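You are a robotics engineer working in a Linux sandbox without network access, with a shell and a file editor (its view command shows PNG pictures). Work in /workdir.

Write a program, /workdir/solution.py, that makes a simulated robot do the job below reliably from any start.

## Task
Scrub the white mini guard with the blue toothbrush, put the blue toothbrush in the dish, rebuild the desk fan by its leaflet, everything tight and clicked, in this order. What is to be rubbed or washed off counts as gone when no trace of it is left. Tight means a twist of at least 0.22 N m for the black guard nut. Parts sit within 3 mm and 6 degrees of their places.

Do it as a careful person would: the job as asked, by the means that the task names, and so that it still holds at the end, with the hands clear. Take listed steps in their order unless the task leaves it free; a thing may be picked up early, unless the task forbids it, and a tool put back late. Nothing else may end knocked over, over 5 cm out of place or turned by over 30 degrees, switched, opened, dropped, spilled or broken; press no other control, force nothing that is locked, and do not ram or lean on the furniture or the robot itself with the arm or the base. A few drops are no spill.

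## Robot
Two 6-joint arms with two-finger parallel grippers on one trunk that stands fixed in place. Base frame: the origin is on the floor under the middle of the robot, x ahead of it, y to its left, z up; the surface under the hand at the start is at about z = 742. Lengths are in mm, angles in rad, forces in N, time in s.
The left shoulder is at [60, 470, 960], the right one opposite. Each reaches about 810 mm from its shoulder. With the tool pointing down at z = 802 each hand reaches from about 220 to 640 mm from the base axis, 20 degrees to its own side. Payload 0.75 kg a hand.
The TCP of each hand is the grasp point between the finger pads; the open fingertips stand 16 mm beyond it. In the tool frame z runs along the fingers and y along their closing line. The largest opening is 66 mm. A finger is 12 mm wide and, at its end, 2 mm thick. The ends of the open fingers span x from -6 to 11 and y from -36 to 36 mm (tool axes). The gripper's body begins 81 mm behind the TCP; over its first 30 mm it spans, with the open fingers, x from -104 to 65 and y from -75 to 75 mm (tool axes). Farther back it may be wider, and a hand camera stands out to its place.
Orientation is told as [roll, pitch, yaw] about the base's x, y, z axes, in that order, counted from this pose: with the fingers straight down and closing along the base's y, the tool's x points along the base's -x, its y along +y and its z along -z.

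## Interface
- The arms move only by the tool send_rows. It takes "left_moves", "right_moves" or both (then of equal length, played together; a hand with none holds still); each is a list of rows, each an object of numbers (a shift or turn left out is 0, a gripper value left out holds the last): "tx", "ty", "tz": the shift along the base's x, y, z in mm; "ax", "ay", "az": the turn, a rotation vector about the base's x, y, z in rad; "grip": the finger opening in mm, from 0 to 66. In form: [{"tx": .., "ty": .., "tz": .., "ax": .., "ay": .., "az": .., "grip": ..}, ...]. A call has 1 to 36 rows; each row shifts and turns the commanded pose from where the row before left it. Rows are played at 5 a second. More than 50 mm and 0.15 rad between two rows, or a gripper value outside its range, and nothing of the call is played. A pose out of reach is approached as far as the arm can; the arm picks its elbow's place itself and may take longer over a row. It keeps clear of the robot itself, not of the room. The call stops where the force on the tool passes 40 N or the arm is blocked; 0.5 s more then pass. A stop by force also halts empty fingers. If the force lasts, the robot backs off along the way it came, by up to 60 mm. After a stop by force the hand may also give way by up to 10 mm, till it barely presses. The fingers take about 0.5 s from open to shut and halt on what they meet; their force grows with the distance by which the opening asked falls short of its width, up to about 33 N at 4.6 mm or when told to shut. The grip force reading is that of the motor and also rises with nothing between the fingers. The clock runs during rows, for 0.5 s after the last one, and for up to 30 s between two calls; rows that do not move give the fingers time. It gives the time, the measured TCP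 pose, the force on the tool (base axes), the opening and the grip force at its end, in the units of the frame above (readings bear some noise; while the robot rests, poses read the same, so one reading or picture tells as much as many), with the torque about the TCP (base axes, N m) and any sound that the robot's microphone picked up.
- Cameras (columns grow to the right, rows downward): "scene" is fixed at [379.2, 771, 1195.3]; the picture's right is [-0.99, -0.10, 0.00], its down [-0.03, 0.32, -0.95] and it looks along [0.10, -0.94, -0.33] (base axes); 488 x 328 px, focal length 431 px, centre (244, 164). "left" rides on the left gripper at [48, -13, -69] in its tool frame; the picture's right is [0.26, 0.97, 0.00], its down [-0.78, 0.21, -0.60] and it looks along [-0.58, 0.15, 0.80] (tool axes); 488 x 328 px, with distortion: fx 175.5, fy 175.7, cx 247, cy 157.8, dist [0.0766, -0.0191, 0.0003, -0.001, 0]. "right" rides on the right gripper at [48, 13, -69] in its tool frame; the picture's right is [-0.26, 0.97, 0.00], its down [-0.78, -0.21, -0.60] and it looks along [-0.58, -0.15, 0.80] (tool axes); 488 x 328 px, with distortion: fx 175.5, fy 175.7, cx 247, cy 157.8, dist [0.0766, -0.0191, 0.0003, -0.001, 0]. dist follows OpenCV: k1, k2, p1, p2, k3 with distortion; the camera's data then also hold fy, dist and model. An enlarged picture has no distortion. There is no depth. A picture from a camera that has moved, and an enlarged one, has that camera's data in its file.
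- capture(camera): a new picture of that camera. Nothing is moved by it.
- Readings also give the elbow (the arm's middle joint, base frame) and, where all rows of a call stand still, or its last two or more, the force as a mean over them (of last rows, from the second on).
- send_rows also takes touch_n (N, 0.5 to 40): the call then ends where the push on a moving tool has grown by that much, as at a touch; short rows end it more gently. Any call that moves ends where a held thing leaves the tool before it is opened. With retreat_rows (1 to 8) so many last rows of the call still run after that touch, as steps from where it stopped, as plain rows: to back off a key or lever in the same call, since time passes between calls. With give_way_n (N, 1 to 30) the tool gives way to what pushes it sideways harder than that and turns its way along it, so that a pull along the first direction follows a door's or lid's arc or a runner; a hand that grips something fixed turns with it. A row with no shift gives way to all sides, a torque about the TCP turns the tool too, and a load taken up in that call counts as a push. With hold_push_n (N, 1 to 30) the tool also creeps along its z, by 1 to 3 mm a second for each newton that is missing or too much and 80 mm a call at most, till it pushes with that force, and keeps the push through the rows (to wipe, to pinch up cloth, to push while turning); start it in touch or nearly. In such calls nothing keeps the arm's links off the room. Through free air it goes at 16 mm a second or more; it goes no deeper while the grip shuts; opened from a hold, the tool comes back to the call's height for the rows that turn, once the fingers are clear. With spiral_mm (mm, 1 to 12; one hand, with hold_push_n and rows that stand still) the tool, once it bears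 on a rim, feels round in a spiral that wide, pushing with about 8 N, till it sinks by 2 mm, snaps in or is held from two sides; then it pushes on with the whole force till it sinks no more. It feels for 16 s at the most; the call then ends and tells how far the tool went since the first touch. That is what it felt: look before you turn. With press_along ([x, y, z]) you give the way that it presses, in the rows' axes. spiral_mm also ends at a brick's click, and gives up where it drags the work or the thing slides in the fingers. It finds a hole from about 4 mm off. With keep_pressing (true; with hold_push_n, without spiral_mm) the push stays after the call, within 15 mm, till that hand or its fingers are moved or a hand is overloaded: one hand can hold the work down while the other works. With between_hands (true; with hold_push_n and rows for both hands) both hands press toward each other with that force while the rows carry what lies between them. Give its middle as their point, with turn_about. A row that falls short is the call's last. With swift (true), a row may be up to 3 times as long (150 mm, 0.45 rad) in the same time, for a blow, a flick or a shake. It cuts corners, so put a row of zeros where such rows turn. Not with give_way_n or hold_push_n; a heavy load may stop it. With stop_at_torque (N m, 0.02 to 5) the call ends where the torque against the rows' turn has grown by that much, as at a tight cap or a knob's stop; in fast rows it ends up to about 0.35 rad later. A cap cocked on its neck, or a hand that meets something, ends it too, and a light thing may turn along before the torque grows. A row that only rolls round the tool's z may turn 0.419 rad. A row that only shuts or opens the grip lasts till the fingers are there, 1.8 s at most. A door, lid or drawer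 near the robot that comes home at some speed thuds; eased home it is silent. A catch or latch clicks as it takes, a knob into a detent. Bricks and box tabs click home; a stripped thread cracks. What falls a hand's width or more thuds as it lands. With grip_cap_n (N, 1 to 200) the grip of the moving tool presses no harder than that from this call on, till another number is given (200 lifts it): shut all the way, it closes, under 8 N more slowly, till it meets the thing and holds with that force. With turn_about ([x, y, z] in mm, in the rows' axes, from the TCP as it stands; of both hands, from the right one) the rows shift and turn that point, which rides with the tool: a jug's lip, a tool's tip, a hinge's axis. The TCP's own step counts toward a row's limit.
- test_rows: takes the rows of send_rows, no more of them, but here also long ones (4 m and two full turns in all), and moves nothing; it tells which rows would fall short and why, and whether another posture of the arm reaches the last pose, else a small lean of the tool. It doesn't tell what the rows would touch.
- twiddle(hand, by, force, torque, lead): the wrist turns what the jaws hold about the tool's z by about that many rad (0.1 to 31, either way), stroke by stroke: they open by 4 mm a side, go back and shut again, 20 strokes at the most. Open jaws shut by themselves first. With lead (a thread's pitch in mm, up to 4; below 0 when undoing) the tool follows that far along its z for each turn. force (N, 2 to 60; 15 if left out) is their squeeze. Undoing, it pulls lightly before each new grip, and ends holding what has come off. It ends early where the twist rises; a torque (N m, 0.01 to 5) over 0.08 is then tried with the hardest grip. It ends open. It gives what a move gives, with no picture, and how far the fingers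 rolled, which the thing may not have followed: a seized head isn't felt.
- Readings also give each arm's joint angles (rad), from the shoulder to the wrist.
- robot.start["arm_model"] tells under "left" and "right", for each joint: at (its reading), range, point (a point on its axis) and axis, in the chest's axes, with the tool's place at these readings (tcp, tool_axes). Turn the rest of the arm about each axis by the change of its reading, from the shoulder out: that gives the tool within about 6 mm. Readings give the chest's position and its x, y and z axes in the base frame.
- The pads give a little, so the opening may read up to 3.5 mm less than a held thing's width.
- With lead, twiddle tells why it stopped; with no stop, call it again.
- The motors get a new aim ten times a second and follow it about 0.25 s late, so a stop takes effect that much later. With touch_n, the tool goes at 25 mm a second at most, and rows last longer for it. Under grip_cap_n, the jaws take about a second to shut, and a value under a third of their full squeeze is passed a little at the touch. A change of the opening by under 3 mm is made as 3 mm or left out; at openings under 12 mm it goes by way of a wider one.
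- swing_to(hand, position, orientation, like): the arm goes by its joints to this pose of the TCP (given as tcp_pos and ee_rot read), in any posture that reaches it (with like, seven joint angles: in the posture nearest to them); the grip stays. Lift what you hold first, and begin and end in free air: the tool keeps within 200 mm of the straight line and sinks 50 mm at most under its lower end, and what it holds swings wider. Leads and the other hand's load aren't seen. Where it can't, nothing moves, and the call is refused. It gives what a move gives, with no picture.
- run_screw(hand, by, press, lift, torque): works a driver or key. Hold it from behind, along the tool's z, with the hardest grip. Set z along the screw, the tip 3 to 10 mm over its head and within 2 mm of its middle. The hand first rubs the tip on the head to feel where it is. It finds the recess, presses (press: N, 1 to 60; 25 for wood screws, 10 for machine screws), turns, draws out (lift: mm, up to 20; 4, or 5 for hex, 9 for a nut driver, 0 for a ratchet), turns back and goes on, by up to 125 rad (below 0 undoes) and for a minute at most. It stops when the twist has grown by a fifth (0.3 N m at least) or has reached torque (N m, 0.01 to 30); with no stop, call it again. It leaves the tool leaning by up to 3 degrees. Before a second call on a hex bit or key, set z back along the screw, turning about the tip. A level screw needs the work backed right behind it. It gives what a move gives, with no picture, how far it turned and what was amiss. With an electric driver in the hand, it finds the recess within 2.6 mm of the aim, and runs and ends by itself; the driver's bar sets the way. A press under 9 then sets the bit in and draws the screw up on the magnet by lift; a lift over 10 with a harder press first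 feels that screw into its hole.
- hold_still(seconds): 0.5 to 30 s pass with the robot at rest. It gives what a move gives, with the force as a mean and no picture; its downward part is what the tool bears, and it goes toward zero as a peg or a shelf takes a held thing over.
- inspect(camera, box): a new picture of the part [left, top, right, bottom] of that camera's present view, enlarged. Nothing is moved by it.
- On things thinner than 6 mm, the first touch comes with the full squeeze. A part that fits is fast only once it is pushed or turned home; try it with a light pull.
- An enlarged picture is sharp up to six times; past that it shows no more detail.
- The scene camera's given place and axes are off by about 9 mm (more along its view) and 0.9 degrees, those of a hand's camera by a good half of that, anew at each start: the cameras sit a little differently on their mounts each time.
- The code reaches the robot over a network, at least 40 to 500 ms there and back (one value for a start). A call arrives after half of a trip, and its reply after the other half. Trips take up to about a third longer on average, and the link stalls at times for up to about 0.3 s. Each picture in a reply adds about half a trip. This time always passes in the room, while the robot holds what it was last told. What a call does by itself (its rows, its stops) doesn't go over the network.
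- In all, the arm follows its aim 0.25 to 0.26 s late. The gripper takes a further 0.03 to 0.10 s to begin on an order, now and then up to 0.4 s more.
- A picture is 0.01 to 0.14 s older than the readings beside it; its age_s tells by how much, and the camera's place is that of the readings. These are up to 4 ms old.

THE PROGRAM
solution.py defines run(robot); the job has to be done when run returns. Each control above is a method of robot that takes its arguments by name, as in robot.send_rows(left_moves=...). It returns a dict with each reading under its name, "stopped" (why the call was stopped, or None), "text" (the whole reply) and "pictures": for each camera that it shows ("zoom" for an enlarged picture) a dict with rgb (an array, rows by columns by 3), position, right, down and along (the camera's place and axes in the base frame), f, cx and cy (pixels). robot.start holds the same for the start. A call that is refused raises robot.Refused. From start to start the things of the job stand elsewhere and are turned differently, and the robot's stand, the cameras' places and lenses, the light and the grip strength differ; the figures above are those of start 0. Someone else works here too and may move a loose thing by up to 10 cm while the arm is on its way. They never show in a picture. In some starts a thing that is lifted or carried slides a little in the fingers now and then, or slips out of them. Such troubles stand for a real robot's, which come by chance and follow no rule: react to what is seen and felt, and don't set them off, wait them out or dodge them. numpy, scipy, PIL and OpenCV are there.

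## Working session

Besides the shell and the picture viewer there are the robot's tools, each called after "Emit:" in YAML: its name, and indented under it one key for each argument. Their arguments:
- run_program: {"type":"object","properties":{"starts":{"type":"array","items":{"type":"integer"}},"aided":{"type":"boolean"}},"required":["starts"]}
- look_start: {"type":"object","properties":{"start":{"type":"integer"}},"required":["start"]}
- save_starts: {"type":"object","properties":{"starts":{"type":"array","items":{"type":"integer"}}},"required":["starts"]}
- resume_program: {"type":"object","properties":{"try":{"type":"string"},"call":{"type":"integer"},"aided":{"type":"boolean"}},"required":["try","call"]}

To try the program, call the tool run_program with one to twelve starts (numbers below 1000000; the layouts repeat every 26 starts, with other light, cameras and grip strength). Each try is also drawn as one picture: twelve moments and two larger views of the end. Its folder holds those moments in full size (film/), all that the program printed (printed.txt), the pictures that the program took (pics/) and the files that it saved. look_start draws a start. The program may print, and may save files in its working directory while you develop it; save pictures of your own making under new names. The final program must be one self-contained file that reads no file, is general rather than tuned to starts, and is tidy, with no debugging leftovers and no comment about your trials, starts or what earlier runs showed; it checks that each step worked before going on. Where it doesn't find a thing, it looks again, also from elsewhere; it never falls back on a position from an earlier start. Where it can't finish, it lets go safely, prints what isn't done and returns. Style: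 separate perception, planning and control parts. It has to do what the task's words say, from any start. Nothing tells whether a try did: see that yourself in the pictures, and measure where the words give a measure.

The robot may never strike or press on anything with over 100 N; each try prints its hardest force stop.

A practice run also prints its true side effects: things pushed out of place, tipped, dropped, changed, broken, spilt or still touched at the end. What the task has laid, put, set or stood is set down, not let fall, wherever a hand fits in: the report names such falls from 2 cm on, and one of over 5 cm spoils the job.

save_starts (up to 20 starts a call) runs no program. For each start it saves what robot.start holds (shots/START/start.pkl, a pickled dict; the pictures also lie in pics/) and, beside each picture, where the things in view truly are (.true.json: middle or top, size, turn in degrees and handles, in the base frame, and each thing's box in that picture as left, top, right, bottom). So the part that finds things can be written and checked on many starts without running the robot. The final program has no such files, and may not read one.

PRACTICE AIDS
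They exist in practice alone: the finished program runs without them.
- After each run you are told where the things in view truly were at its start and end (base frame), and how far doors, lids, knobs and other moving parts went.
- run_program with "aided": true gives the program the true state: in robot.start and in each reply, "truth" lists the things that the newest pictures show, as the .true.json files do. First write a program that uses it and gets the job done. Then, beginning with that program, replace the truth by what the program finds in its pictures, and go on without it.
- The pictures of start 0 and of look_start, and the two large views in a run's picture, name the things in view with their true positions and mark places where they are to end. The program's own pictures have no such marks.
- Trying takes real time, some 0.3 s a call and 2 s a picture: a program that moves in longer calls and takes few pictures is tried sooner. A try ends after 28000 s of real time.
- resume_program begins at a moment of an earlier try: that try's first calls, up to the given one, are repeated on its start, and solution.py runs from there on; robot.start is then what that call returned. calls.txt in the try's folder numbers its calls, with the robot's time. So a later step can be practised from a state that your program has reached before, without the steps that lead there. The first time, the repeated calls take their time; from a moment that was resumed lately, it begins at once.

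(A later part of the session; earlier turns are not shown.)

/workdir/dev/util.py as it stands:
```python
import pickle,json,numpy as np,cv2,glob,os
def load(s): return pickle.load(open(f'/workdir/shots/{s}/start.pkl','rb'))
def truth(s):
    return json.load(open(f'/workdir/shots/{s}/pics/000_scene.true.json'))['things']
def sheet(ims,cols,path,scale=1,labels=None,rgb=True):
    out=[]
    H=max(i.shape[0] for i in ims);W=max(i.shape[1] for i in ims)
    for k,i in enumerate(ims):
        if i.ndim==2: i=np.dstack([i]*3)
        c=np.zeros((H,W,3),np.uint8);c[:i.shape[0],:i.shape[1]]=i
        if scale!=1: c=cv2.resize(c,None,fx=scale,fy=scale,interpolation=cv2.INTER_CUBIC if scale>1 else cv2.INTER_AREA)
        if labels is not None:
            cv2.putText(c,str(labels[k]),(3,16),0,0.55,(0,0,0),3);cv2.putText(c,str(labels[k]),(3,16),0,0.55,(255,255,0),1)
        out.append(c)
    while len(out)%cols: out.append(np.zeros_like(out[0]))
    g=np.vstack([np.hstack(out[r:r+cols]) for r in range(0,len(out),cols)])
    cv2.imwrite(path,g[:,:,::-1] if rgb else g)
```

```bash
cd /workdir
cat > dev/kin.py <<'E'
import numpy as np
from scipy.spatial.transform import Rotation as Rot
DOWN=np.diag([-1.,1,-1])
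L1,OFF,L2,L3=305.85,0.19595,300.0,199.8
def rx(a): c,s=np.cos(a),np.sin(a); return np.array([[1,0,0],[0,c,-s],[0,s,c]])
def ry(a): c,s=np.cos(a),np.sin(a); return np.array([[c,0,s],[0,1,0],[-s,0,c]])
def rz(a): c,s=np.cos(a),np.sin(a); return np.array([[c,-s,0],[s,c,0],[0,0,1]])
def pose(R=np.eye(3),p=(0,0,0)):
    T=np.eye(4);T[:3,:3]=R;T[:3,3]=p;return T
def inv(T): return pose(T[:3,:3].T,-T[:3,:3].T@T[:3,3])
def rv(R): return Rot.from_matrix(R).as_rotvec()
def ex(v): return Rot.from_rotvec(v).as_matrix()
SG={'right':1,'left':-1}
def shoulder(side): return np.array([60,-470.*SG[side],960])
def frames(side,q):
    s=SG[side];p0=shoulder(side)
    R1=rz(s*q[0]);R2=R1@ry(q[1]);pe=p0+R2@ry(OFF)@[0,0,L1]
    R3=R2@ry(q[2]);pw=pe+R3[:,2]*L2
    R4=R3@rz(s*q[3]);R5=R4@ry(q[4]);R6=R5@rz(s*q[5])
    pts=np.array([p0,p0,pe,pw,pw,pw]);ax=np.array([[0,0,s],R1[:,1],R1[:,1],s*R3[:,2],R4[:,1],s*R5[:,2]])
    return pose(R6,pw+R6[:,2]*L3),pts,ax
def fk(side,q): return frames(side,q)[0]
def jac(side,q):
    T,p,a=frames(side,q);return np.vstack([np.cross(a,T[:3,3]-p).T,a.T])
def ik(side,T,like=None):
    s=SG[side];w=T[:3,3]-T[:3,2]*L3-shoulder(side)
    az=np.arctan2(w[1],w[0]);r=np.hypot(w[0],w[1]);d=np.linalg.norm(w)
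    c=(d*d-L1*L1-L2*L2)/(2*L1*L2)
    if c>1: return None
    e=np.arccos(c);a1=np.arctan2(r,w[2])-np.arctan2(L2*np.sin(e),L1+L2*np.cos(e))
    q1=a1-OFF;q2=e+OFF
    M=(rz(az)@ry(q1+q2)).T@T[:3,:3]
    b=np.arccos(np.clip(M[2,2],-1,1));a=np.arctan2(M[1,2],M[0,2]);g=np.arctan2(M[2,1],-M[2,0])
    wr=lambda x:(x+np.pi)%(2*np.pi)-np.pi
    A=np.array([s*az,q1,q2,s*a,b,s*g]);B=np.array([s*az,q1,q2,wr(s*a+np.pi),-b,wr(s*g+np.pi)])
    if like is None: return A
    return A if np.abs(A-like).sum()<np.abs(B-like).sum() else B
def read_pose(r,side):
    return pose(Rot.from_euler('xyz',r[side+'_ee_rot']).as_matrix()@DOWN,r[side+'_tcp_pos'])
def read_q(r,side): return np.delete(np.array(r[side+'_joint angles']),2)
def cam_pose(p):
    R=np.array([p['right'],p['down'],p['along']]).T;u,_,v=np.linalg.svd(R);return pose(u@v,p['position'])
def orient(yaw,lean=0,lean_az=None):
    if lean_az is None: lean_az=yaw
    return ex(np.array([np.sin(lean_az),-np.cos(lean_az),0])*lean)@rz(yaw)@DOWN
E
cat > dev/rig.py <<'E'
import pickle,time,numpy as np
from kin import *
class Rec:
    def __init__(s,robot): s.r=robot;s.log=[('start',{},robot.start)];s.start=robot.start;s.Refused=robot.Refused
    def __getattr__(s,n):
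        def f(**k):
            r=getattr(s.r,n)(**k);s.log.append((n,k,r));return r
        return f
    def note(s,**k): s.log.append(('note',k,{}))
    def save(s): pickle.dump(s.log,open('log.pkl','wb'))
class Rig:
    def __init__(s,robot):
        s.r=Rec(robot);s.last=robot.start
        if 'left_tcp_pos' not in s.last: s.last=s.r.hold_still(seconds=.5)
        s.cmd={h:read_pose(s.last,h) for h in SG}
    def rows(s,h,T,n):
        d=(T[:3,3]-s.cmd[h][:3,3])/n;a=rv(T[:3,:3]@s.cmd[h][:3,:3].T)/n
        return [dict(zip(('tx','ty','tz','ax','ay','az'),map(float,[*d,*a]))) for i in range(n)]
    def go(s,step=35,wait=0,grip=None,opt={},**tg):
        n=1
        for h,T in tg.items():
            n=max(n,int(np.ceil(np.linalg.norm(T[:3,3]-s.cmd[h][:3,3])/step)),int(np.ceil(np.linalg.norm(rv(T[:3,:3]@s.cmd[h][:3,:3].T))/(step/300))))
        n=min(n,36-wait)
        k={h+'_moves':s.rows(h,T,n)+[{}]*wait for h,T in tg.items()}
        if grip is not None:
            for v in k.values(): v[0]['grip']=grip
        s.last=s.r.send_rows(**k,**opt)
        for h,T in tg.items(): s.cmd[h]=T.copy()
        s.r.note(cmd={h:T.copy() for h,T in s.cmd.items()})
        if s.last['stopped']: print('STOP',s.last['stopped'])
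        return s.last
E
cd dev; python3 -c "
from util import *;from kin import *
np.set_printoptions(precision=4,suppress=True,linewidth=200)
for s in range(3):
  d=load(s)
  for h in SG:
    m=d['arm_model'][h];q=np.delete(m['at'],2);T=fk(h,q);M=read_pose(d,h)
    C=inv(T)@cam_pose(d['pictures'][h])
    print(T[:3,3]-M[:3,3],T[:3,3]-m['tcp'],rv(T[:3,:3]@M[:3,:3].T),ik(h,M)-q,q/(2*np.pi/4096),C[:3,3],rv(C[:3,:3]))
for s in range(12):
  d=load(s); print([ (p['f'],p['cx'],p['cy'],p.get('dist')) for p in d['pictures'].values()][:2], d['pictures']['scene']['position'],d['left_tcp_pos'],d['right_tcp_pos'])
"
cd ..; cat > solution.py <<'E'
import sys;sys.path.insert(0,'/workdir/dev')
from rig import *
def run(robot):
    g=Rig(robot);rng=np.random.default_rng(0)
    t0=time.time()
    def rand(h):
        while True:
            s=SG[h]
            p=np.array([rng.uniform(300,620),-s*rng.uniform(150,330),rng.uniform(960,1080)])
            az=np.arctan2(*(p-shoulder(h))[1::-1])
            T=pose(orient(rng.uniform(-.6,1.6)*s,rng.uniform(0,.7),az+rng.uniform(-.8,.8)),p)
            q=ik(h,T)
            if q is not None and q[2]>.5 and q[4]>.4 and abs(q[5])<2.8: return T
    for i in range(30):
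        tg={h:rand(h) for h in SG}
        g.go(**tg)
        for h in SG: g.r.capture(camera=h)
        if i%3==0:
          for k in range(2):
            for h in SG: tg[h]=fk(h,ik(h,tg[h])+rng.choice([-1,1],6)*[.02,.02,.02,.05,.05,.05])
            g.go(**tg)
            for h in SG: g.r.capture(camera=h)
    g.r.save(); print(t0,time.time()-t0)
E
```

```text
[-0.1011 -0.0037 -0.111 ] [ -0.1011  -0.0037 959.889 ] [ 0.0008 -0.0002 -0.    ] [-0.      0.0008 -0.0015 -0.0003  0.0014 -0.0001] [ 580.268   123.2219  876.2039    0.2282 1057.334   577.6474] [ 47.3489  13.1887 -68.9364] [-0.4482 -0.5838  1.7589]
[-0.0107 -0.0402 -0.0504] [ -0.1107  -0.0402 959.9496] [ 0.0006  0.0012 -0.0003] [ 0.0002 -0.0011  0.0015 -0.0006 -0.0016  0.0004] [ 603.1366  246.9001  732.9557   -0.4563 1079.7528  599.6099] [ 47.3181 -13.4044 -68.7725] [-0.5434 -0.4192  1.2621]
[ 0.0157 -0.0504 -0.1479] [ -0.0843   0.0496 959.9521] [0.0009 0.0016 0.0006] [ 0.0009  0.0002 -0.0008 -0.0019  0.0006  0.0013] [ 690.7453  192.8512  747.8581   -0.4563 1116.8458  687.6748] [ 47.1125  12.5602 -69.1076] [-0.4489 -0.5827  1.7601]
[-0.0897 -0.1094 -0.2537] [ -0.0897  -0.0094 959.9463] [-0.0003  0.0003  0.0003] [-0.0001 -0.     -0.0008 -0.0004  0.0009 -0.0005] [ 582.1976  144.0435  832.3963    0.9127 1082.1387  579.8117] [ 47.935  -13.5612 -68.6799] [-0.5449 -0.4185  1.2635]
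[-0.153  -0.0334 -0.163 ] [ -0.053   -0.0334 959.937 ] [-0.     -0.0003  0.0003] [-0.0003  0.0007 -0.0016  0.0002  0.0011  0.    ] [ 614.2841  298.1002  695.6345    0.2282 1065.7565  611.4418] [ 48.2284  12.4737 -68.932 ] [-0.4491 -0.5832  1.7593]
[-0.2199  0.0684  0.0297] [ -0.1199  -0.0316 960.0297] [-0.      0.0003 -0.0006] [-0.0002  0.0005 -0.0006 -0.0003 -0.0002  0.0004] [ 565.2483   57.9147  806.5681    0.9127 1192.8441  563.084 ] [ 47.945  -11.7543 -68.5998] [-0.5444 -0.4186  1.2628]
[(431.4, 244.0, 164.0, None), (175.5, 247.0, 157.8, array([ 0.0766, -0.0191,  0.0003, -0.001 ,  0.    ]))] [ 379.2  771.  1195.3] [338.1, 101.1, 1037.3] [319.3, -149.8, 1055.1]
[(398.7, 244.0, 164.0, None), (175.5, 247.0, 157.8, array([ 0.0766, -0.0191,  0.0003, -0.001 ,  0.    ]))] [ 359.5 -771.7 1277. ] [323.1, 142.9, 1062.0] [274.9, -87.1, 1068.2]
[(383.6, 244.0, 164.0, None), (175.5, 247.0, 157.8, array([ 0.0766, -0.0191,  0.0003, -0.001 ,  0.    ]))] [ 211.6 -751.4 1125.7] [302.1, 184.5, 1126.4] [343.5, -80.0, 1017.2]
[(420.0, 244.0, 164.0, None), (175.5, 247.0, 157.8, array([ 0.0766, -0.0191,  0.0003, -0.001 ,  0.    ]))] [ 301.8 -752.6 1323.9] [318.0, 271.9, 1130.6] [350.8, -31.7, 1016.5]
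[(421.4, 244.0, 164.0, None), (175.5, 247.0, 157.8, array([ 0.0766, -0.0191,  0.0003, -0.001 ,  0.    ]))] [ 104.9  816.9 1160.3] [377.8, 292.6, 1039.7] [344.1, -76.6, 1017.5]
[(450.6, 244.0, 164.0, None), (175.5, 247.0, 157.8, array([ 0.0766, -0.0191,  0.0003, -0.001 ,  0.    ]))] [ -22.2 1005.7 1269.6] [336.4, 105.8, 1017.8] [346.9, -232.5, 1072.7]
[(397.4, 244.0, 164.0, None), (175.5, 247.0, 157.8, array([ 0.0766, -0.0191,  0.0003, -0.001 ,  0.    ]))] [ 151.7 -723.2 1220.2] [339.8, 243.5, 1057.1] [332.7, -116.5, 1018.0]
[(407.1, 244.0, 164.0, None), (175.5, 247.0, 157.8, array([ 0.0766, -0.0191,  0.0003, -0.001 ,  0.    ]))] [ 425.6 -895.7 1206.6] [266.5, 110.8, 1092.3] [365.6, -201.8, 1018.3]
[(450.6, 244.0, 164.0, None), (175.5, 247.0, 157.8, array([ 0.0766, -0.0191,  0.0003, -0.001 ,  0.    ]))] [ -113.  -1134.9  1331.4] [372.1, 187.7, 1018.2] [336.8, -105.9, 1018.0]
[(450.6, 244.0, 164.0, None), (175.5, 247.0, 157.8, array([ 0.0766, -0.0191,  0.0003, -0.001 ,  0.    ]))] [   96.6 -1097.1  1174.3] [295.1, 195.0, 1136.9] [279.6, -72.1, 1070.4]
[(363.0, 244.0, 164.0, None), (175.5, 247.0, 157.8, array([ 0.0766, -0.0191,  0.0003, -0.001 ,  0.    ]))] [ 418.5  684.7 1159.2] [324.3, 139.0, 1018.0] [318.5, -726.2, 1077.9]
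[(413.0, 244.0, 164.0, None), (175.5, 247.0, 157.8, array([ 0.0766, -0.0191,  0.0003, -0.001 ,  0.    ]))] [ 236.1 -792.3 1304.4] [370.2, 193.4, 1018.2] [322.1, -143.4, 1017.9]
```

Emit:
run_program:
  starts: [0,1,2,3]

```text
start 0: the program ran to its end; ended at 103 s after 150 calls; force stops 0; side effects: none; picture: runs/006_start0/film.png
truly, at the start (base frame, mm): blue toothbrush middle [476.0, -334.0, 759.0], turned -175.0 degrees; white mini guard middle [397.0, 80.0, 769.0], turned -89.0 degrees; dish top [325.0, -221.0, 746.0], turned -90.0 degrees; teal front guard middle [675.0, -211.0, 765.0], turned -180.0 degrees; black guard nut middle [682.0, 174.0, 749.0], turned -88.0 degrees; yellow impeller middle [648.0, 53.0, 762.0], turned 84.0 degrees; orange rim cap middle [534.0, -99.0, 750.0], turned -162.0 degrees; orange rim cap middle [442.0, -86.0, 750.0], turned -86.0 degrees; dish middle [325.0, -221.0, 748.0], turned -90.0 degrees; yellow shaft cap middle [368.0, 251.0, 753.0], turned 90.0 degrees; brass thumb nut middle [315.0, 250.0, 749.0], turned 90.0 degrees; white thermal fuse middle [368.0, 306.0, 754.0], turned -90.0 degrees; front motor shield middle [450.0, 281.0, 756.0], turned -90.0 degrees; brass thumb nut middle [315.0, 302.0, 749.0], turned 90.0 degrees; rotor middle [565.0, 271.0, 820.0], turned 90.0 degrees; brush rest middle [447.0, -336.0, 752.0], turned -85.0 degrees
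truly, at the end (base frame, mm): blue toothbrush middle [476.0, -334.0, 759.0], turned -175.0 degrees; white mini guard middle [397.0, 80.0, 769.0], turned -89.0 degrees; dish top [325.0, -221.0, 746.0], turned -90.0 degrees; teal front guard middle [675.0, -211.0, 765.0], turned -180.0 degrees; black guard nut middle [682.0, 174.0, 749.0], turned -88.0 degrees; yellow impeller middle [648.0, 53.0, 762.0], turned 84.0 degrees; orange rim cap middle [534.0, -99.0, 750.0], turned -162.0 degrees; orange rim cap middle [442.0, -86.0, 750.0], turned -86.0 degrees; rotor middle [565.0, 271.0, 820.0], turned 90.0 degrees; front motor shield middle [450.0, 281.0, 756.0], turned -90.0 degrees; drilled block middle [565.0, 271.0, 764.0], turned 90.0 degrees; dish middle [325.0, -221.0, 748.0], turned -90.0 degrees; rear motor frame middle [490.0, 466.0, 796.0], turned -90.0 degrees; brown lead middle [493.0, -486.0, 751.0]; fan motor leaflet middle [744.0, 466.0, 875.0], turned -90.0 degrees; blue lead middle [565.0, -486.0, 751.0]
1798694988.6949053 101.76596069335938

start 1: the program ran to its end; ended at 108 s after 150 calls; force stops 0; side effects: none; picture: runs/006_start1/film.png
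truly, at the start (base frame, mm): blue toothbrush middle [470.0, -243.0, 759.0], turned -178.0 degrees; white mini guard middle [409.0, 166.0, 769.0], turned -88.0 degrees; dish top [325.0, -121.0, 746.0], turned -90.0 degrees; teal front guard middle [675.0, -111.0, 765.0], turned -180.0 degrees; black guard nut middle [619.0, 303.0, 749.0], turned -3.0 degrees; yellow impeller middle [641.0, 184.0, 762.0], turned 90.0 degrees; orange rim cap middle [536.0, -181.0, 750.0], turned 6.0 degrees; orange rim cap middle [381.0, 24.0, 750.0], turned 11.0 degrees; dish middle [325.0, -121.0, 748.0], turned -90.0 degrees; brass thumb nut middle [315.0, 350.0, 749.0], turned 90.0 degrees; yellow shaft cap middle [368.0, 351.0, 753.0], turned 90.0 degrees; brush rest middle [441.0, -244.0, 752.0], turned -88.0 degrees; brass thumb nut middle [315.0, 402.0, 749.0], turned 90.0 degrees; front motor shield middle [450.0, 381.0, 756.0], turned -90.0 degrees; white thermal fuse middle [368.0, 406.0, 754.0], turned -90.0 degrees; rotor middle [565.0, 371.0, 820.0], turned 90.0 degrees
truly, at the end (base frame, mm): blue toothbrush middle [470.0, -243.0, 759.0], turned -178.0 degrees; white mini guard middle [409.0, 166.0, 769.0], turned -88.0 degrees; dish top [325.0, -121.0, 746.0], turned -90.0 degrees; teal front guard middle [675.0, -111.0, 765.0], turned -180.0 degrees; black guard nut middle [619.0, 303.0, 749.0], turned -3.0 degrees; yellow impeller middle [641.0, 184.0, 762.0], turned 90.0 degrees; orange rim cap middle [536.0, -181.0, 750.0], turned 6.0 degrees; orange rim cap middle [381.0, 24.0, 750.0], turned 11.0 degrees; rotor middle [565.0, 371.0, 820.0], turned 90.0 degrees; brush rest middle [441.0, -244.0, 752.0], turned -88.0 degrees; front motor shield middle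 [450.0, 381.0, 756.0], turned -90.0 degrees; drilled block middle [565.0, 371.0, 764.0], turned 90.0 degrees; yellow shaft cap middle [368.0, 351.0, 753.0], turned 90.0 degrees; white thermal fuse middle [368.0, 406.0, 754.0], turned -90.0 degrees; brown lead middle [493.0, -386.0, 751.0]; brass thumb nut middle [315.0, 350.0, 749.0], turned 90.0 degrees
1798694987.9795659 103.16396141052246

start 2: the program ran to its end; ended at 165 s after 150 calls; force stops 0; side effects: none; picture: runs/006_start2/film.png
truly, at the start (base frame, mm): blue toothbrush middle [479.0, -236.0, 759.0], turned -180.0 degrees; white mini guard middle [441.0, 175.0, 769.0], turned -84.0 degrees; dish top [325.0, -121.0, 746.0], turned -90.0 degrees; teal front guard middle [670.0, -91.0, 765.0], turned -179.0 degrees; black guard nut middle [650.0, 290.0, 749.0], turned -80.0 degrees; yellow impeller middle [692.0, 153.0, 762.0], turned -89.0 degrees; orange rim cap middle [394.0, 3.0, 750.0], turned 143.0 degrees; orange rim cap middle [511.0, -188.0, 750.0], turned 8.0 degrees; dish middle [325.0, -121.0, 748.0], turned -90.0 degrees; brush rest middle [450.0, -236.0, 752.0], turned -90.0 degrees; brass thumb nut middle [315.0, 350.0, 749.0], turned 90.0 degrees; yellow shaft cap middle [368.0, 351.0, 753.0], turned 90.0 degrees; brown lead middle [493.0, -386.0, 751.0]; brass thumb nut middle [315.0, 402.0, 749.0], turned 90.0 degrees; white thermal fuse middle [368.0, 406.0, 754.0], turned -90.0 degrees; front motor shield middle [450.0, 381.0, 756.0], turned -90.0 degrees
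truly, at the end (base frame, mm): blue toothbrush middle [479.0, -236.0, 759.0], turned -180.0 degrees; white mini guard middle [441.0, 175.0, 769.0], turned -84.0 degrees; dish top [325.0, -121.0, 746.0], turned -90.0 degrees; teal front guard middle [670.0, -91.0, 765.0], turned -179.0 degrees; black guard nut middle [650.0, 290.0, 749.0], turned -80.0 degrees; yellow impeller middle [692.0, 153.0, 762.0], turned -89.0 degrees; orange rim cap middle [394.0, 3.0, 750.0], turned 143.0 degrees; orange rim cap middle [511.0, -188.0, 750.0], turned 8.0 degrees; rotor middle [565.0, 371.0, 820.0], turned 90.0 degrees; brush rest middle [450.0, -236.0, 752.0], turned -90.0 degrees; front motor shield middle [450.0, 381.0, 756.0], turned -90.0 degrees; drilled block middle [565.0, 371.0, 764.0], turned 90.0 degrees; yellow shaft cap middle [368.0, 351.0, 753.0], turned 90.0 degrees; white thermal fuse middle [368.0, 406.0, 754.0], turned -90.0 degrees; brown lead middle [493.0, -386.0, 751.0]; brass thumb nut middle [315.0, 350.0, 749.0], turned 90.0 degrees
1798694988.5708013 138.95312190055847

start 3: the program ran to its end; ended at 187 s after 150 calls; force stops 0; side effects: none; picture: runs/006_start3/film.png
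truly, at the start (base frame, mm): blue toothbrush middle [512.0, -199.0, 759.0], turned -180.0 degrees; white mini guard middle [416.0, 224.0, 769.0], turned -7.0 degrees; dish top [325.0, -71.0, 746.0], turned -90.0 degrees; teal front guard middle [675.0, -61.0, 765.0], turned -180.0 degrees; black guard nut middle [604.0, 319.0, 749.0], turned 92.0 degrees; yellow impeller middle [687.0, 193.0, 762.0], turned 110.0 degrees; orange rim cap middle [490.0, 57.0, 750.0], turned 98.0 degrees; orange rim cap middle [438.0, -129.0, 750.0], turned 83.0 degrees; dish middle [325.0, -71.0, 748.0], turned -90.0 degrees; brush rest middle [483.0, -199.0, 752.0], turned -90.0 degrees; yellow shaft cap middle [368.0, 401.0, 753.0], turned 90.0 degrees; brass thumb nut middle [315.0, 400.0, 749.0], turned 90.0 degrees; brass thumb nut middle [315.0, 452.0, 749.0], turned 90.0 degrees; white thermal fuse middle [368.0, 456.0, 754.0], turned -90.0 degrees; front motor shield middle [450.0, 431.0, 756.0], turned -90.0 degrees; brown lead middle [493.0, -336.0, 751.0]
truly, at the end (base frame, mm): blue toothbrush middle [512.0, -199.0, 759.0], turned -180.0 degrees; white mini guard middle [416.0, 224.0, 769.0], turned -7.0 degrees; dish top [325.0, -71.0, 746.0], turned -90.0 degrees; teal front guard middle [675.0, -61.0, 765.0], turned -180.0 degrees; black guard nut middle [604.0, 319.0, 749.0], turned 92.0 degrees; yellow impeller middle [687.0, 193.0, 762.0], turned 110.0 degrees; orange rim cap middle [490.0, 57.0, 750.0], turned 98.0 degrees; orange rim cap middle [438.0, -129.0, 750.0], turned 83.0 degrees; brush rest middle [483.0, -199.0, 752.0], turned -90.0 degrees; rotor middle [565.0, 421.0, 820.0], turned 90.0 degrees; brown lead middle [493.0, -336.0, 751.0];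 front motor shield middle [450.0, 431.0, 756.0], turned -90.0 degrees; blue lead middle [565.0, -335.0, 751.0]; yellow shaft cap middle [368.0, 401.0, 753.0], turned 90.0 degrees; drilled block middle [565.0, 421.0, 764.0], turned 90.0 degrees; blue plug middle [547.0, -429.0, 770.0], turned 90.0 degrees
1798694988.8043745 148.61378598213196
```

```bash
cd /workdir/dev; cat > an1.py <<'E'
from util import *;from kin import *
np.set_printoptions(precision=1,suppress=True,linewidth=200)
for s in range(4):
  L=pickle.load(open(f'../runs/006_start{s}/log.pkl','rb'))
  for h in SG:
    prev=ik(h,read_pose(L[0][2],h));E=[];D=[];Q=[]
    for i,(n,k,r) in enumerate(L):
        if n=='note':
            qc=ik(h,k['cmd'][h]);qm=ik(h,read_pose(L[i-1][2],h))
            E.append((qm-qc)*1000);D.append(qc-prev);prev=qc;Q.append(qc)
    E=np.array(E);D=np.array(D);Q=np.array(Q)
    print(s,h)
    for j in range(6):
        m=np.abs(D[:,j])>.015
        sm=m&(np.abs(D).max(1)<.06)
        f=lambda m:'%6.1f+-%4.1f'%(E[m,j].mean(),E[m,j].std())
        print('  j',j,'big +',f(m&~sm&(D[:,j]>0)),'-',f(m&~sm&(D[:,j]<0)),' small +',f(sm&(D[:,j]>0)),'-',f(sm&(D[:,j]<0)))
L=pickle.load(open(f'../runs/006_start3/log.pkl','rb'))
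print([ (len(k['left_moves']),r['time']) for n,k,r in L if n=='send_rows'])
sheet([list(r['pictures'].values())[0]['rgb'] for n,k,r in L if n=='capture'][6:78:5][:12],4,'../v/a.png')
E
python3 an1.py
```

```text
0 right
  j 0 big +  -11.5+- 4.4 -   -6.3+- 3.3  small +  -10.7+- 5.4 -   -5.7+- 5.3
  j 1 big +    4.8+-14.6 -   17.4+-10.1  small +   -1.0+- 7.8 -   12.2+-14.1
  j 2 big +  -13.8+-10.7 -  -17.0+-22.4  small +  -18.7+-15.9 -   -4.4+-12.2
  j 3 big +   13.0+- 5.9 -   24.0+- 8.4  small +   16.4+- 7.7 -   14.3+-10.2
  j 4 big +   20.7+-19.7 -   18.7+-14.8  small +   12.7+-15.0 -   23.2+-15.9
  j 5 big +  -17.0+-12.4 -   -8.9+- 8.8  small +  -15.0+-10.9 -   -3.0+-13.2
0 left
  j 0 big +   -9.4+- 4.8 -   -5.1+- 3.1  small +   -8.2+- 2.6 -   -6.5+- 3.1
  j 1 big +   -3.0+- 8.8 -   13.8+- 9.3  small +   -3.7+- 4.9 -   20.3+- 8.1
  j 2 big +  -20.1+- 9.1 -   -4.0+-11.9  small +  -23.0+-12.2 -   -9.7+- 9.2
  j 3 big +   11.0+- 9.1 -   29.7+-12.5  small +   15.1+-11.0 -   23.0+- 8.4
  j 4 big +   21.3+-12.7 -   25.6+-13.9  small +   25.2+-14.9 -   37.6+-12.7
  j 5 big +  -13.9+-12.9 -  -13.2+-20.3  small +  -14.7+-12.3 -   -7.9+-13.5
1 right
  j 0 big +  -14.2+- 5.2 -   -7.5+- 2.9  small +  -14.6+- 5.1 -   -7.0+- 5.7
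  j 1 big +    4.0+-14.8 -   19.1+-11.7  small +    1.6+- 9.4 -   12.7+-15.2
  j 2 big +  -16.8+-12.2 -  -14.3+-23.6  small +  -22.7+-16.3 -   -4.8+-12.8
  j 3 big +   12.8+- 5.6 -   24.7+- 8.0  small +   18.1+- 8.7 -   16.4+- 9.4
  j 4 big +   19.4+-22.4 -   22.8+-15.9  small +   16.5+-15.6 -   29.0+-16.3
  j 5 big +  -19.2+-11.4 -   -8.8+- 8.6  small +  -15.6+-12.6 -   -8.3+-14.5
1 left
  j 0 big +   -9.6+- 4.5 -   -3.4+- 3.5  small +   -9.6+- 2.3 -   -5.1+- 3.1
  j 1 big +   -2.3+- 9.4 -   14.5+- 8.4  small +   -1.8+- 4.4 -   20.7+- 8.0
  j 2 big +  -18.4+- 8.6 -   -4.0+-12.0  small +  -19.2+-11.8 -  -10.6+- 9.2
  j 3 big +   10.5+- 8.6 -   28.8+-13.0  small +   17.8+-10.0 -   21.1+- 7.3
  j 4 big +   17.1+-10.3 -   22.2+-12.8  small +   21.4+-15.5 -   34.6+-14.0
  j 5 big +  -14.5+-13.4 -  -10.5+-17.3  small +  -15.2+-13.3 -   -8.2+-11.5
2 right
  j 0 big +  -13.3+- 6.8 -   -6.7+- 3.7  small +  -10.6+- 5.2 -   -7.0+- 6.1
  j 1 big +    8.6+-19.2 -   17.1+-14.1  small +    0.1+- 7.0 -   13.0+-16.4
  j 2 big +  -20.9+-15.5 -  -26.8+-28.2  small +  -23.2+-13.5 -  -12.6+-12.5
  j 3 big +   13.8+- 8.5 -   26.9+-10.5  small +   16.2+- 7.8 -   15.4+-11.5
  j 4 big +   27.7+-22.6 -   23.0+-18.6  small +   16.2+-16.0 -   35.3+-19.7
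  j 5 big +  -20.9+-15.6 -   -8.6+-11.3  small +  -15.2+-12.1 -   -3.4+-13.1
2 left
  j 0 big +   -7.5+- 3.4 -   -4.4+- 3.8  small +   -9.7+- 4.1 -   -3.7+- 3.8
  j 1 big +   -7.4+- 9.4 -   10.3+- 8.2  small +   -9.7+- 4.3 -   16.4+- 9.3
  j 2 big +   -9.4+-10.6 -   10.8+-15.1  small +  -14.9+-12.2 -   -1.7+-10.0
  j 3 big +   10.3+- 7.1 -   26.3+-12.3  small +   15.9+- 9.3 -   20.8+- 9.3
  j 4 big +   12.1+-13.3 -   17.1+-14.7  small +   21.1+-13.8 -   32.1+-14.7
  j 5 big +  -14.2+-10.5 -  -12.5+-16.2  small +  -14.6+- 7.5 -   -9.5+-11.9
3 right
  j 0 big +  -10.5+- 7.8 -   -5.7+- 4.1  small +   -8.0+- 5.6 -   -4.4+- 4.8
  j 1 big +    2.4+-15.9 -   15.1+-11.9  small +   -3.9+- 6.5 -    9.3+-12.9
  j 2 big +  -20.4+-15.4 -  -22.7+-22.3  small +  -20.4+-11.9 -   -8.0+-11.3
  j 3 big +   12.2+- 9.4 -   28.3+-10.9  small +   17.0+- 7.9 -   21.3+-10.5
  j 4 big +   27.8+-20.5 -   25.8+-16.2  small +   17.9+-15.7 -   31.7+-17.6
  j 5 big +  -18.0+-15.5 -   -6.8+-12.3  small +  -14.2+-11.8 -   -4.2+-12.0
3 left
  j 0 big +   -8.5+- 3.2 -   -3.3+- 4.2  small +   -8.2+- 3.5 -   -3.8+- 2.9
  j 1 big +   -3.1+- 9.7 -   15.3+- 8.0  small +    3.7+- 4.0 -   22.2+- 6.5
  j 2 big +   -9.6+- 8.4 -    6.4+-17.0  small +  -17.3+- 9.8 -   -2.8+- 8.8
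  j 3 big +    8.0+- 7.3 -   22.7+-11.1  small +   11.9+- 8.6 -   16.2+- 9.6
  j 4 big +    4.1+-12.0 -   14.0+-12.7  small +   12.1+-11.0 -   29.7+-12.8
  j 5 big +  -13.7+-11.5 -  -14.1+-13.5  small +  -13.0+-11.5 -   -9.5+-12.3
[(14, 3.7), (1, 6.4), (2, 9.2), (19, 15.4), (12, 20.3), (4, 23.6), (1, 26.3), (1, 28.9), (7, 32.8), (11, 37.4), (7, 41.2), (1, 43.9), (1, 46.6), (6, 50.3), (6, 53.9), (9, 58.3), (1, 60.9), (1, 63.5), (8, 67.5), (9, 71.7), (9, 75.9), (1, 78.5), (1, 81.1), (10, 85.7), (9, 89.9), (6, 93.5), (1, 96.2), (1, 98.8), (8, 102.8), (17, 108.6), (13, 113.6), (1, 116.2), (1, 118.8), (10, 123.2), (12, 128.0), (16, 133.6), (1, 136.2), (1, 138.9), (16, 144.6), (14, 149.8), (11, 154.4), (1, 157.2), (1, 159.8), (7, 163.9), (9, 168.1), (9, 172.3), (1, 174.9), (1, 177.7), (10, 182.1), (5, 185.5)]
```

View /workdir/v/a.png

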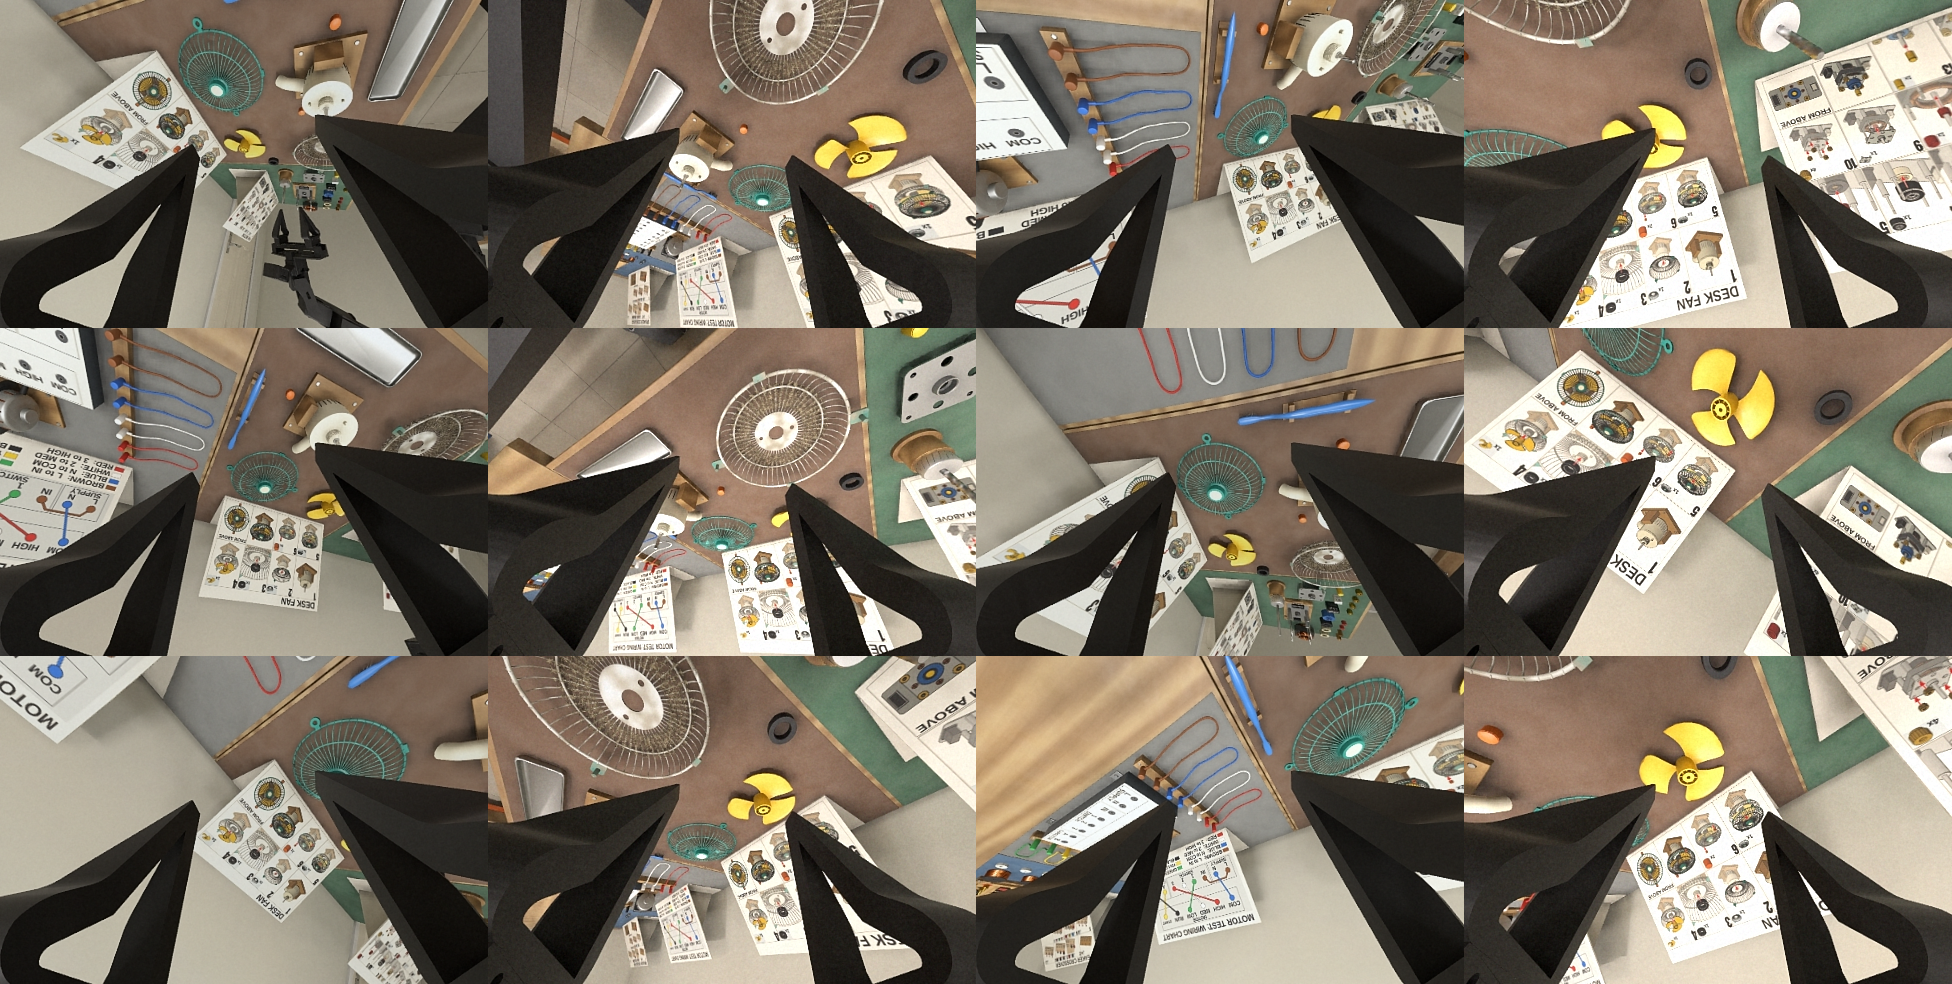

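```bash
cd /workdir/dev; cat > an2.py <<'E'
from util import *;from kin import *
from scipy.optimize import least_squares
np.set_printoptions(precision=1,suppress=True,linewidth=200)
for s in range(4):
  L=pickle.load(open(f'../runs/006_start{s}/log.pkl','rb'))
  for h in SG:
    C=[k['cmd'][h] for n,k,r in L if n=='note'];M=np.array([ik(h,read_pose(r,h)) for n,k,r in L if n=='send_rows'])
    Q=np.array([ik(h,c) for c in C]);D=np.diff(np.vstack([ik(h,read_pose(L[0][2],h)),Q]),axis=0)
    def res(x):
        Qc=np.array([ik(h,pose(c[:3,:3]@ex(x[3:6]/1000),c[:3,3]+x[:3]))  if ik(h,pose(c[:3,:3]@ex(x[3:6]/1000),c[:3,3]+x[:3])) is not None else Q[0] for c in C])
        return ((M-Qc)*1000+np.clip(D/.02,-1,1)*x[6:12]-np.array([0,x[12],x[13],0,x[14],0])).ravel()
    o=least_squares(res,np.zeros(15),loss='soft_l1',f_scale=3)
    print(s,h,o.x,res(o.x).reshape(-1,6).std(0))
    if s==0 and h=='left':
        R=res(o.x).reshape(-1,6)-np.clip(D/.02,-1,1)*o.x[6:12]
        for a,b in list(zip(R,D))[:20]: print(a,b*1000)
E
python3 an2.py
cat > sfm.py <<'E'
from util import *;from kin import *
import sys,scipy.sparse as sp,scipy.sparse.linalg as sl
def feats(p):
    g=cv2.cvtColor(p['rgb'],cv2.COLOR_RGB2GRAY)
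    k,d=cv2.SIFT_create(1500,contrastThreshold=.02,enable_precise_upscale=True).detectAndCompute(g,p['mask'])
    uv=np.array([x.pt for x in k])+p.get('half',0.5)
    K=np.array([[p['f'],0,p['cx']],[0,p['fy'],p['cy']],[0,0,1]])
    n=cv2.undistortPointsIter(uv[:,None],K,p['dist'],None,None,(3,50,1e-9))[:,0]
    d=np.sqrt(d/d.sum(1,keepdims=True))
    return n,d
def solve(pics):
    F=[feats(p) for p in pics];T=[cam_pose(p) for p in pics];T0=[t.copy() for t in T]
    bf=cv2.BFMatcher();par={}
    def find(a):
        while par.setdefault(a,a)!=a: a=par[a]
        return a
    for i in range(len(pics)):
        for j in range(i):
            if np.linalg.norm(T[i][:3,3]-T[j][:3,3])>450: continue
            S=F[i][1]@F[j][1].T;b=S.argmax(1);s2=np.partition(S,-2,axis=1)
            ok=(np.sqrt(np.abs(2-2*s2[:,-1]))<.7*np.sqrt(2-2*s2[:,-2]))&(S.argmax(0)[b]==np.arange(len(b)))
            a=np.where(ok)[0];b=b[ok]
            if len(a)<20: continue
            E,m=cv2.findEssentialMat(F[i][0][a],F[j][0][b],np.eye(3),cv2.RANSAC,.99,.7/175)
            if m is None or m.sum()<18: continue
            for x,y in zip(a[m[:,0]>0],b[m[:,0]>0]):
                u,v=find((i,x)),find((j,y))
                if u!=v: par[u]=v
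    tr={}
    for a in list(par): tr.setdefault(find(a),[]).append(a)
    X=[];ci=[];pi=[];ob=[]
    for t in tr.values():
        if len(t)<3 or len({i for i,_ in t})<len(t)-1: continue
        A=np.zeros((3,3));b=np.zeros(3);ds=[]
        for i,x in t:
            d=T[i][:3,:3]@[*F[i][0][x],1];d/=np.linalg.norm(d);P=np.eye(3)-np.outer(d,d);A+=P;b+=P@T[i][:3,3];ds.append(d)
        if np.linalg.eigvalsh(A)[0]<.02: continue
        P=np.linalg.solve(A,b)
        if min(d@(P-T[i][:3,3])/np.linalg.norm(P-T[i][:3,3]) for d,(i,_) in zip(ds,t))<np.cos(.15): continue
        for i,x in t: ci.append(i);pi.append(len(X));ob.append(F[i][0][x])
        X.append(P)
    X=np.array(X);ci=np.array(ci);pi=np.array(pi);ob=np.array(ob);T=np.array(T);n=len(T)
    for it in range(30):
        R=T[ci,:3,:3];v=np.einsum('nji,nj->ni',R,X[pi]-T[ci,:3,3]);r=(v[:,:2]/v[:,2:]-ob)*175
        e=np.linalg.norm(r,axis=1);c=max(.5,10*.7**it);w=1/np.sqrt(1+(e/c)**2)/.3
        Jp=np.zeros((len(v),2,3));Jp[:,0,0]=Jp[:,1,1]=1/v[:,2];Jp[:,:,2]=-v[:,:2]/v[:,2:]**2;Jp*=175*w[:,None,None]
        JX=Jp@R.transpose(0,2,1);Jr=np.cross(Jp,v[:,None,:])
        J=np.concatenate([-JX,Jr,JX],2);cols=np.hstack([ci[:,None]*6+np.arange(6),6*n+pi[:,None]*3+np.arange(3)])
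        A=sp.csr_matrix((J.ravel(),(np.repeat(np.arange(2*len(v)),9),np.repeat(cols,2,0).ravel())))
        pr=np.concatenate([np.concatenate([t[:3,3]-t0[:3,3],rv(t0[:3,:3].T@t[:3,:3])]) for t,t0 in zip(T,T0)]+[np.zeros(X.size)])
        W=np.concatenate([np.tile([1/400]*3+[1/.01]*3,n),np.full(X.size,1e-5)])
        H=(A.T@A+sp.diags(W)).tocsc();g=A.T@(r*w[:,None]).ravel()+W*pr
        B=H[6*n:,6*n:].tobsr((3,3));Bi=sp.bsr_matrix((np.linalg.inv(B.data),B.indices,B.indptr));U=H[:6*n,6*n:]
        dc=-np.linalg.solve((H[:6*n,:6*n]-U@Bi@U.T).toarray(),g[:6*n]-U@(Bi@g[6*n:]));dx=-Bi@(g[6*n:]+U.T@dc)
        X+=dx.reshape(-1,3);dc=dc.reshape(-1,6);T[:,:3,3]+=dc[:,:3];T[:,:3,:3]=T[:,:3,:3]@ex(dc[:,3:])
    cnt=np.bincount(ci[e<1],minlength=n)
    print(len(X),len(ob),np.median(e),cnt.min(),np.median(cnt))
    return T,X,cnt,(ci,pi,ob,e)
if __name__=='__main__':
  for d in sys.argv[1:]:
    L=pickle.load(open(f'../runs/{d}/log.pkl','rb'));pics=[]
    for n,k,r in L:
        if 'left_tcp_pos' in r: last=r
        if n=='capture':
            p=r['pictures'][k['camera']];p['side']=k['camera'];p['read']=last;pics.append(p)
    for h in SG:
        m=np.percentile([p['rgb'].mean(2) for p in pics if p['side']==h],80,axis=0)>80
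        m=cv2.erode(m.astype(np.uint8),np.ones((9,9)))
        for p in pics:
            if p['side']==h: p['mask']=m
    T,X,cnt,o=solve(pics)
    pickle.dump((pics,T,X,cnt,o),open(f'../runs/{d}/sfm.pkl','wb'))
E
export OMP_NUM_THREADS=1; time (python3 sfm.py 006_start0 006_start1 & python3 sfm.py 006_start2 006_start3; wait)
```

```text
0 right [  0.1  -0.5   7.2 -16.5 -11.4   2.6   1.8   8.6   5.4   3.9   4.6   3.3  14.9   4.4   3.7] [ 2.2  7.  10.3  3.7  7.6  4.5]
0 left [-1.7  0.5 10.9 16.1 -9.8 -1.4  1.4 10.8  8.4  4.9  3.8  3.4 18.7  4.7 -0.4] [2.8 7.7 6.9 5.3 6.4 5.6]
[  0.5 -11.5  16.6  -7.8 -12.6   3.1] [ -707.   -206.6   448.6   527.5  -539.  -2327. ]
[ -4.3   9.2  18.8   0.6  -3.  -16.8] [ 20. -20. -20.  50. -50.  50.]
[  1.8  12.8  17.8  -3.7 -12.8 -11.6] [-20. -20. -20.  50.  50.  50.]
[ -0.7 -11.1  13.7  -1.2  -6.4   3.2] [ 232.   228.4 -131.2 -482.1  -79.4  717.9]
[ -4.  -10.   12.9   7.7  -8.   -1.6] [ 105.    39.3 -201.1 -177.7  348.8 -210.7]
[ 0.3 12.4 -2.8 -5.6  0.3 -0.3] [  96.  -149.   201.3  147.5  -12.4  283. ]
[ -2.4  -6.4   0.9   4.8 -11.7  -4.2] [ 20.  20.  20. -50.  50.  50.]
[-2.8 12.5 -3.5 -2.8 -9.1 -6.5] [ 20. -20.  20.  50.  50.  50.]
[ -3.3 -16.8  28.1   8.  -14.   -3.8] [-219.6  476.9 -912.9 -294.    86.3  366.5]
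[ -0.5  21.5 -10.5  13.5   5.3  -9.9] [ -25.4 -281.   894.9 -497.1 -630.7 -481.7]
[ 1.2 21.9  6.2 -0.4 -6.1 -8. ] [ -64.3  -29.5 -177.1  451.9  330.6  374.1]
[ 1.6 19.6 -8.5 -4.8  3.3  6.6] [ 20. -20.  20.  50. -50. -50.]
[ 3.3 18.7  8.6 -5.  -6.   9.2] [-20. -20. -20.  50.  50. -50.]
[ 1.9 -5.4  7.2  0.3  3.8 -3.7] [ 120.9  208.5 -198.5   80.6 -159.9  738.5]
[-1.  -7.9  8.4 -4.4 -5.4  1.2] [-186.5  -13.5  -89.4  441.3   59.6 -947.3]
[-9.3  5.8 -6.3 10.4 -7.2 -8.9] [ 529.6 -660.2 1033.9 -474.2 -100.6  509. ]
[-1.4  9.2  5.8  4.6  5.1 -3.1] [-20. -20. -20. -50. -50. -50.]
[ -6.5   8.8  -8.   12.   -6.1 -11.3] [-20. -20.  20. -50.  50.  50.]
[-1.4 -8.8  5.7  6.7 11.  -5.8] [-378.6  418.4 -609.3 -197.9 -141.4 -977.5]
[  1.8  12.4 -10.2  -0.9  -2.6  -5.8] [ -21.8 -244.1  246.1  369.3  412.7  669.6]
1 right [ -0.1  -1.5   8.4 -17.1  -9.7   3.3   2.9   9.3   7.7   4.    5.6   3.4  17.8   6.3   1.4] [ 2.4  7.6 10.7  3.3  7.7  4. ]
1 left [ -1.6   0.3  11.1  15.  -11.9  -0.7   2.7  10.4   7.    4.1   4.2   4.9  19.7   5.6  -2.2] [2.5 8.  6.6 4.1 6.4 4. ]
2 right [ -0.6  -1.2   9.6 -18.1 -12.2   3.6   2.4   8.6   4.    5.3   5.6   4.2  20.1  -1.    3. ] [ 4.   8.3 11.6  4.9  9.3  5.7]
2 left [ -3.1   1.2  10.9  14.  -12.3  -0.2   2.4  10.8   7.6   4.6   3.2   3.9  21.9   4.3  -1.5] [3.4 8.  8.8 5.  7.9 5.2]
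3 right [ -2.2  -1.1  10.7 -18.8 -12.7   3.1   2.3   9.6   4.6   6.2   5.3   4.2  22.1  -1.7   2.4] [ 5.   7.2 10.1  4.4  6.9  6.3]
3 left [ -1.4   1.2   9.8   9.2 -12.3   1.1   2.6  11.3   8.3   4.3   6.2   3.7  22.7   6.1  -2.4] [ 2.8  8.4 11.9  4.8  8.9  5.5]
2854 23788 0.22452816189292607 51 201.5
2176 17451 0.23457989897921322 26 153.5
3250 28203 0.21810344807683515 74 220.0
2854 25109 0.2286907761370824 90 233.5
real	0m50.504s
user	1m26.881s
sys	0m4.509s
```

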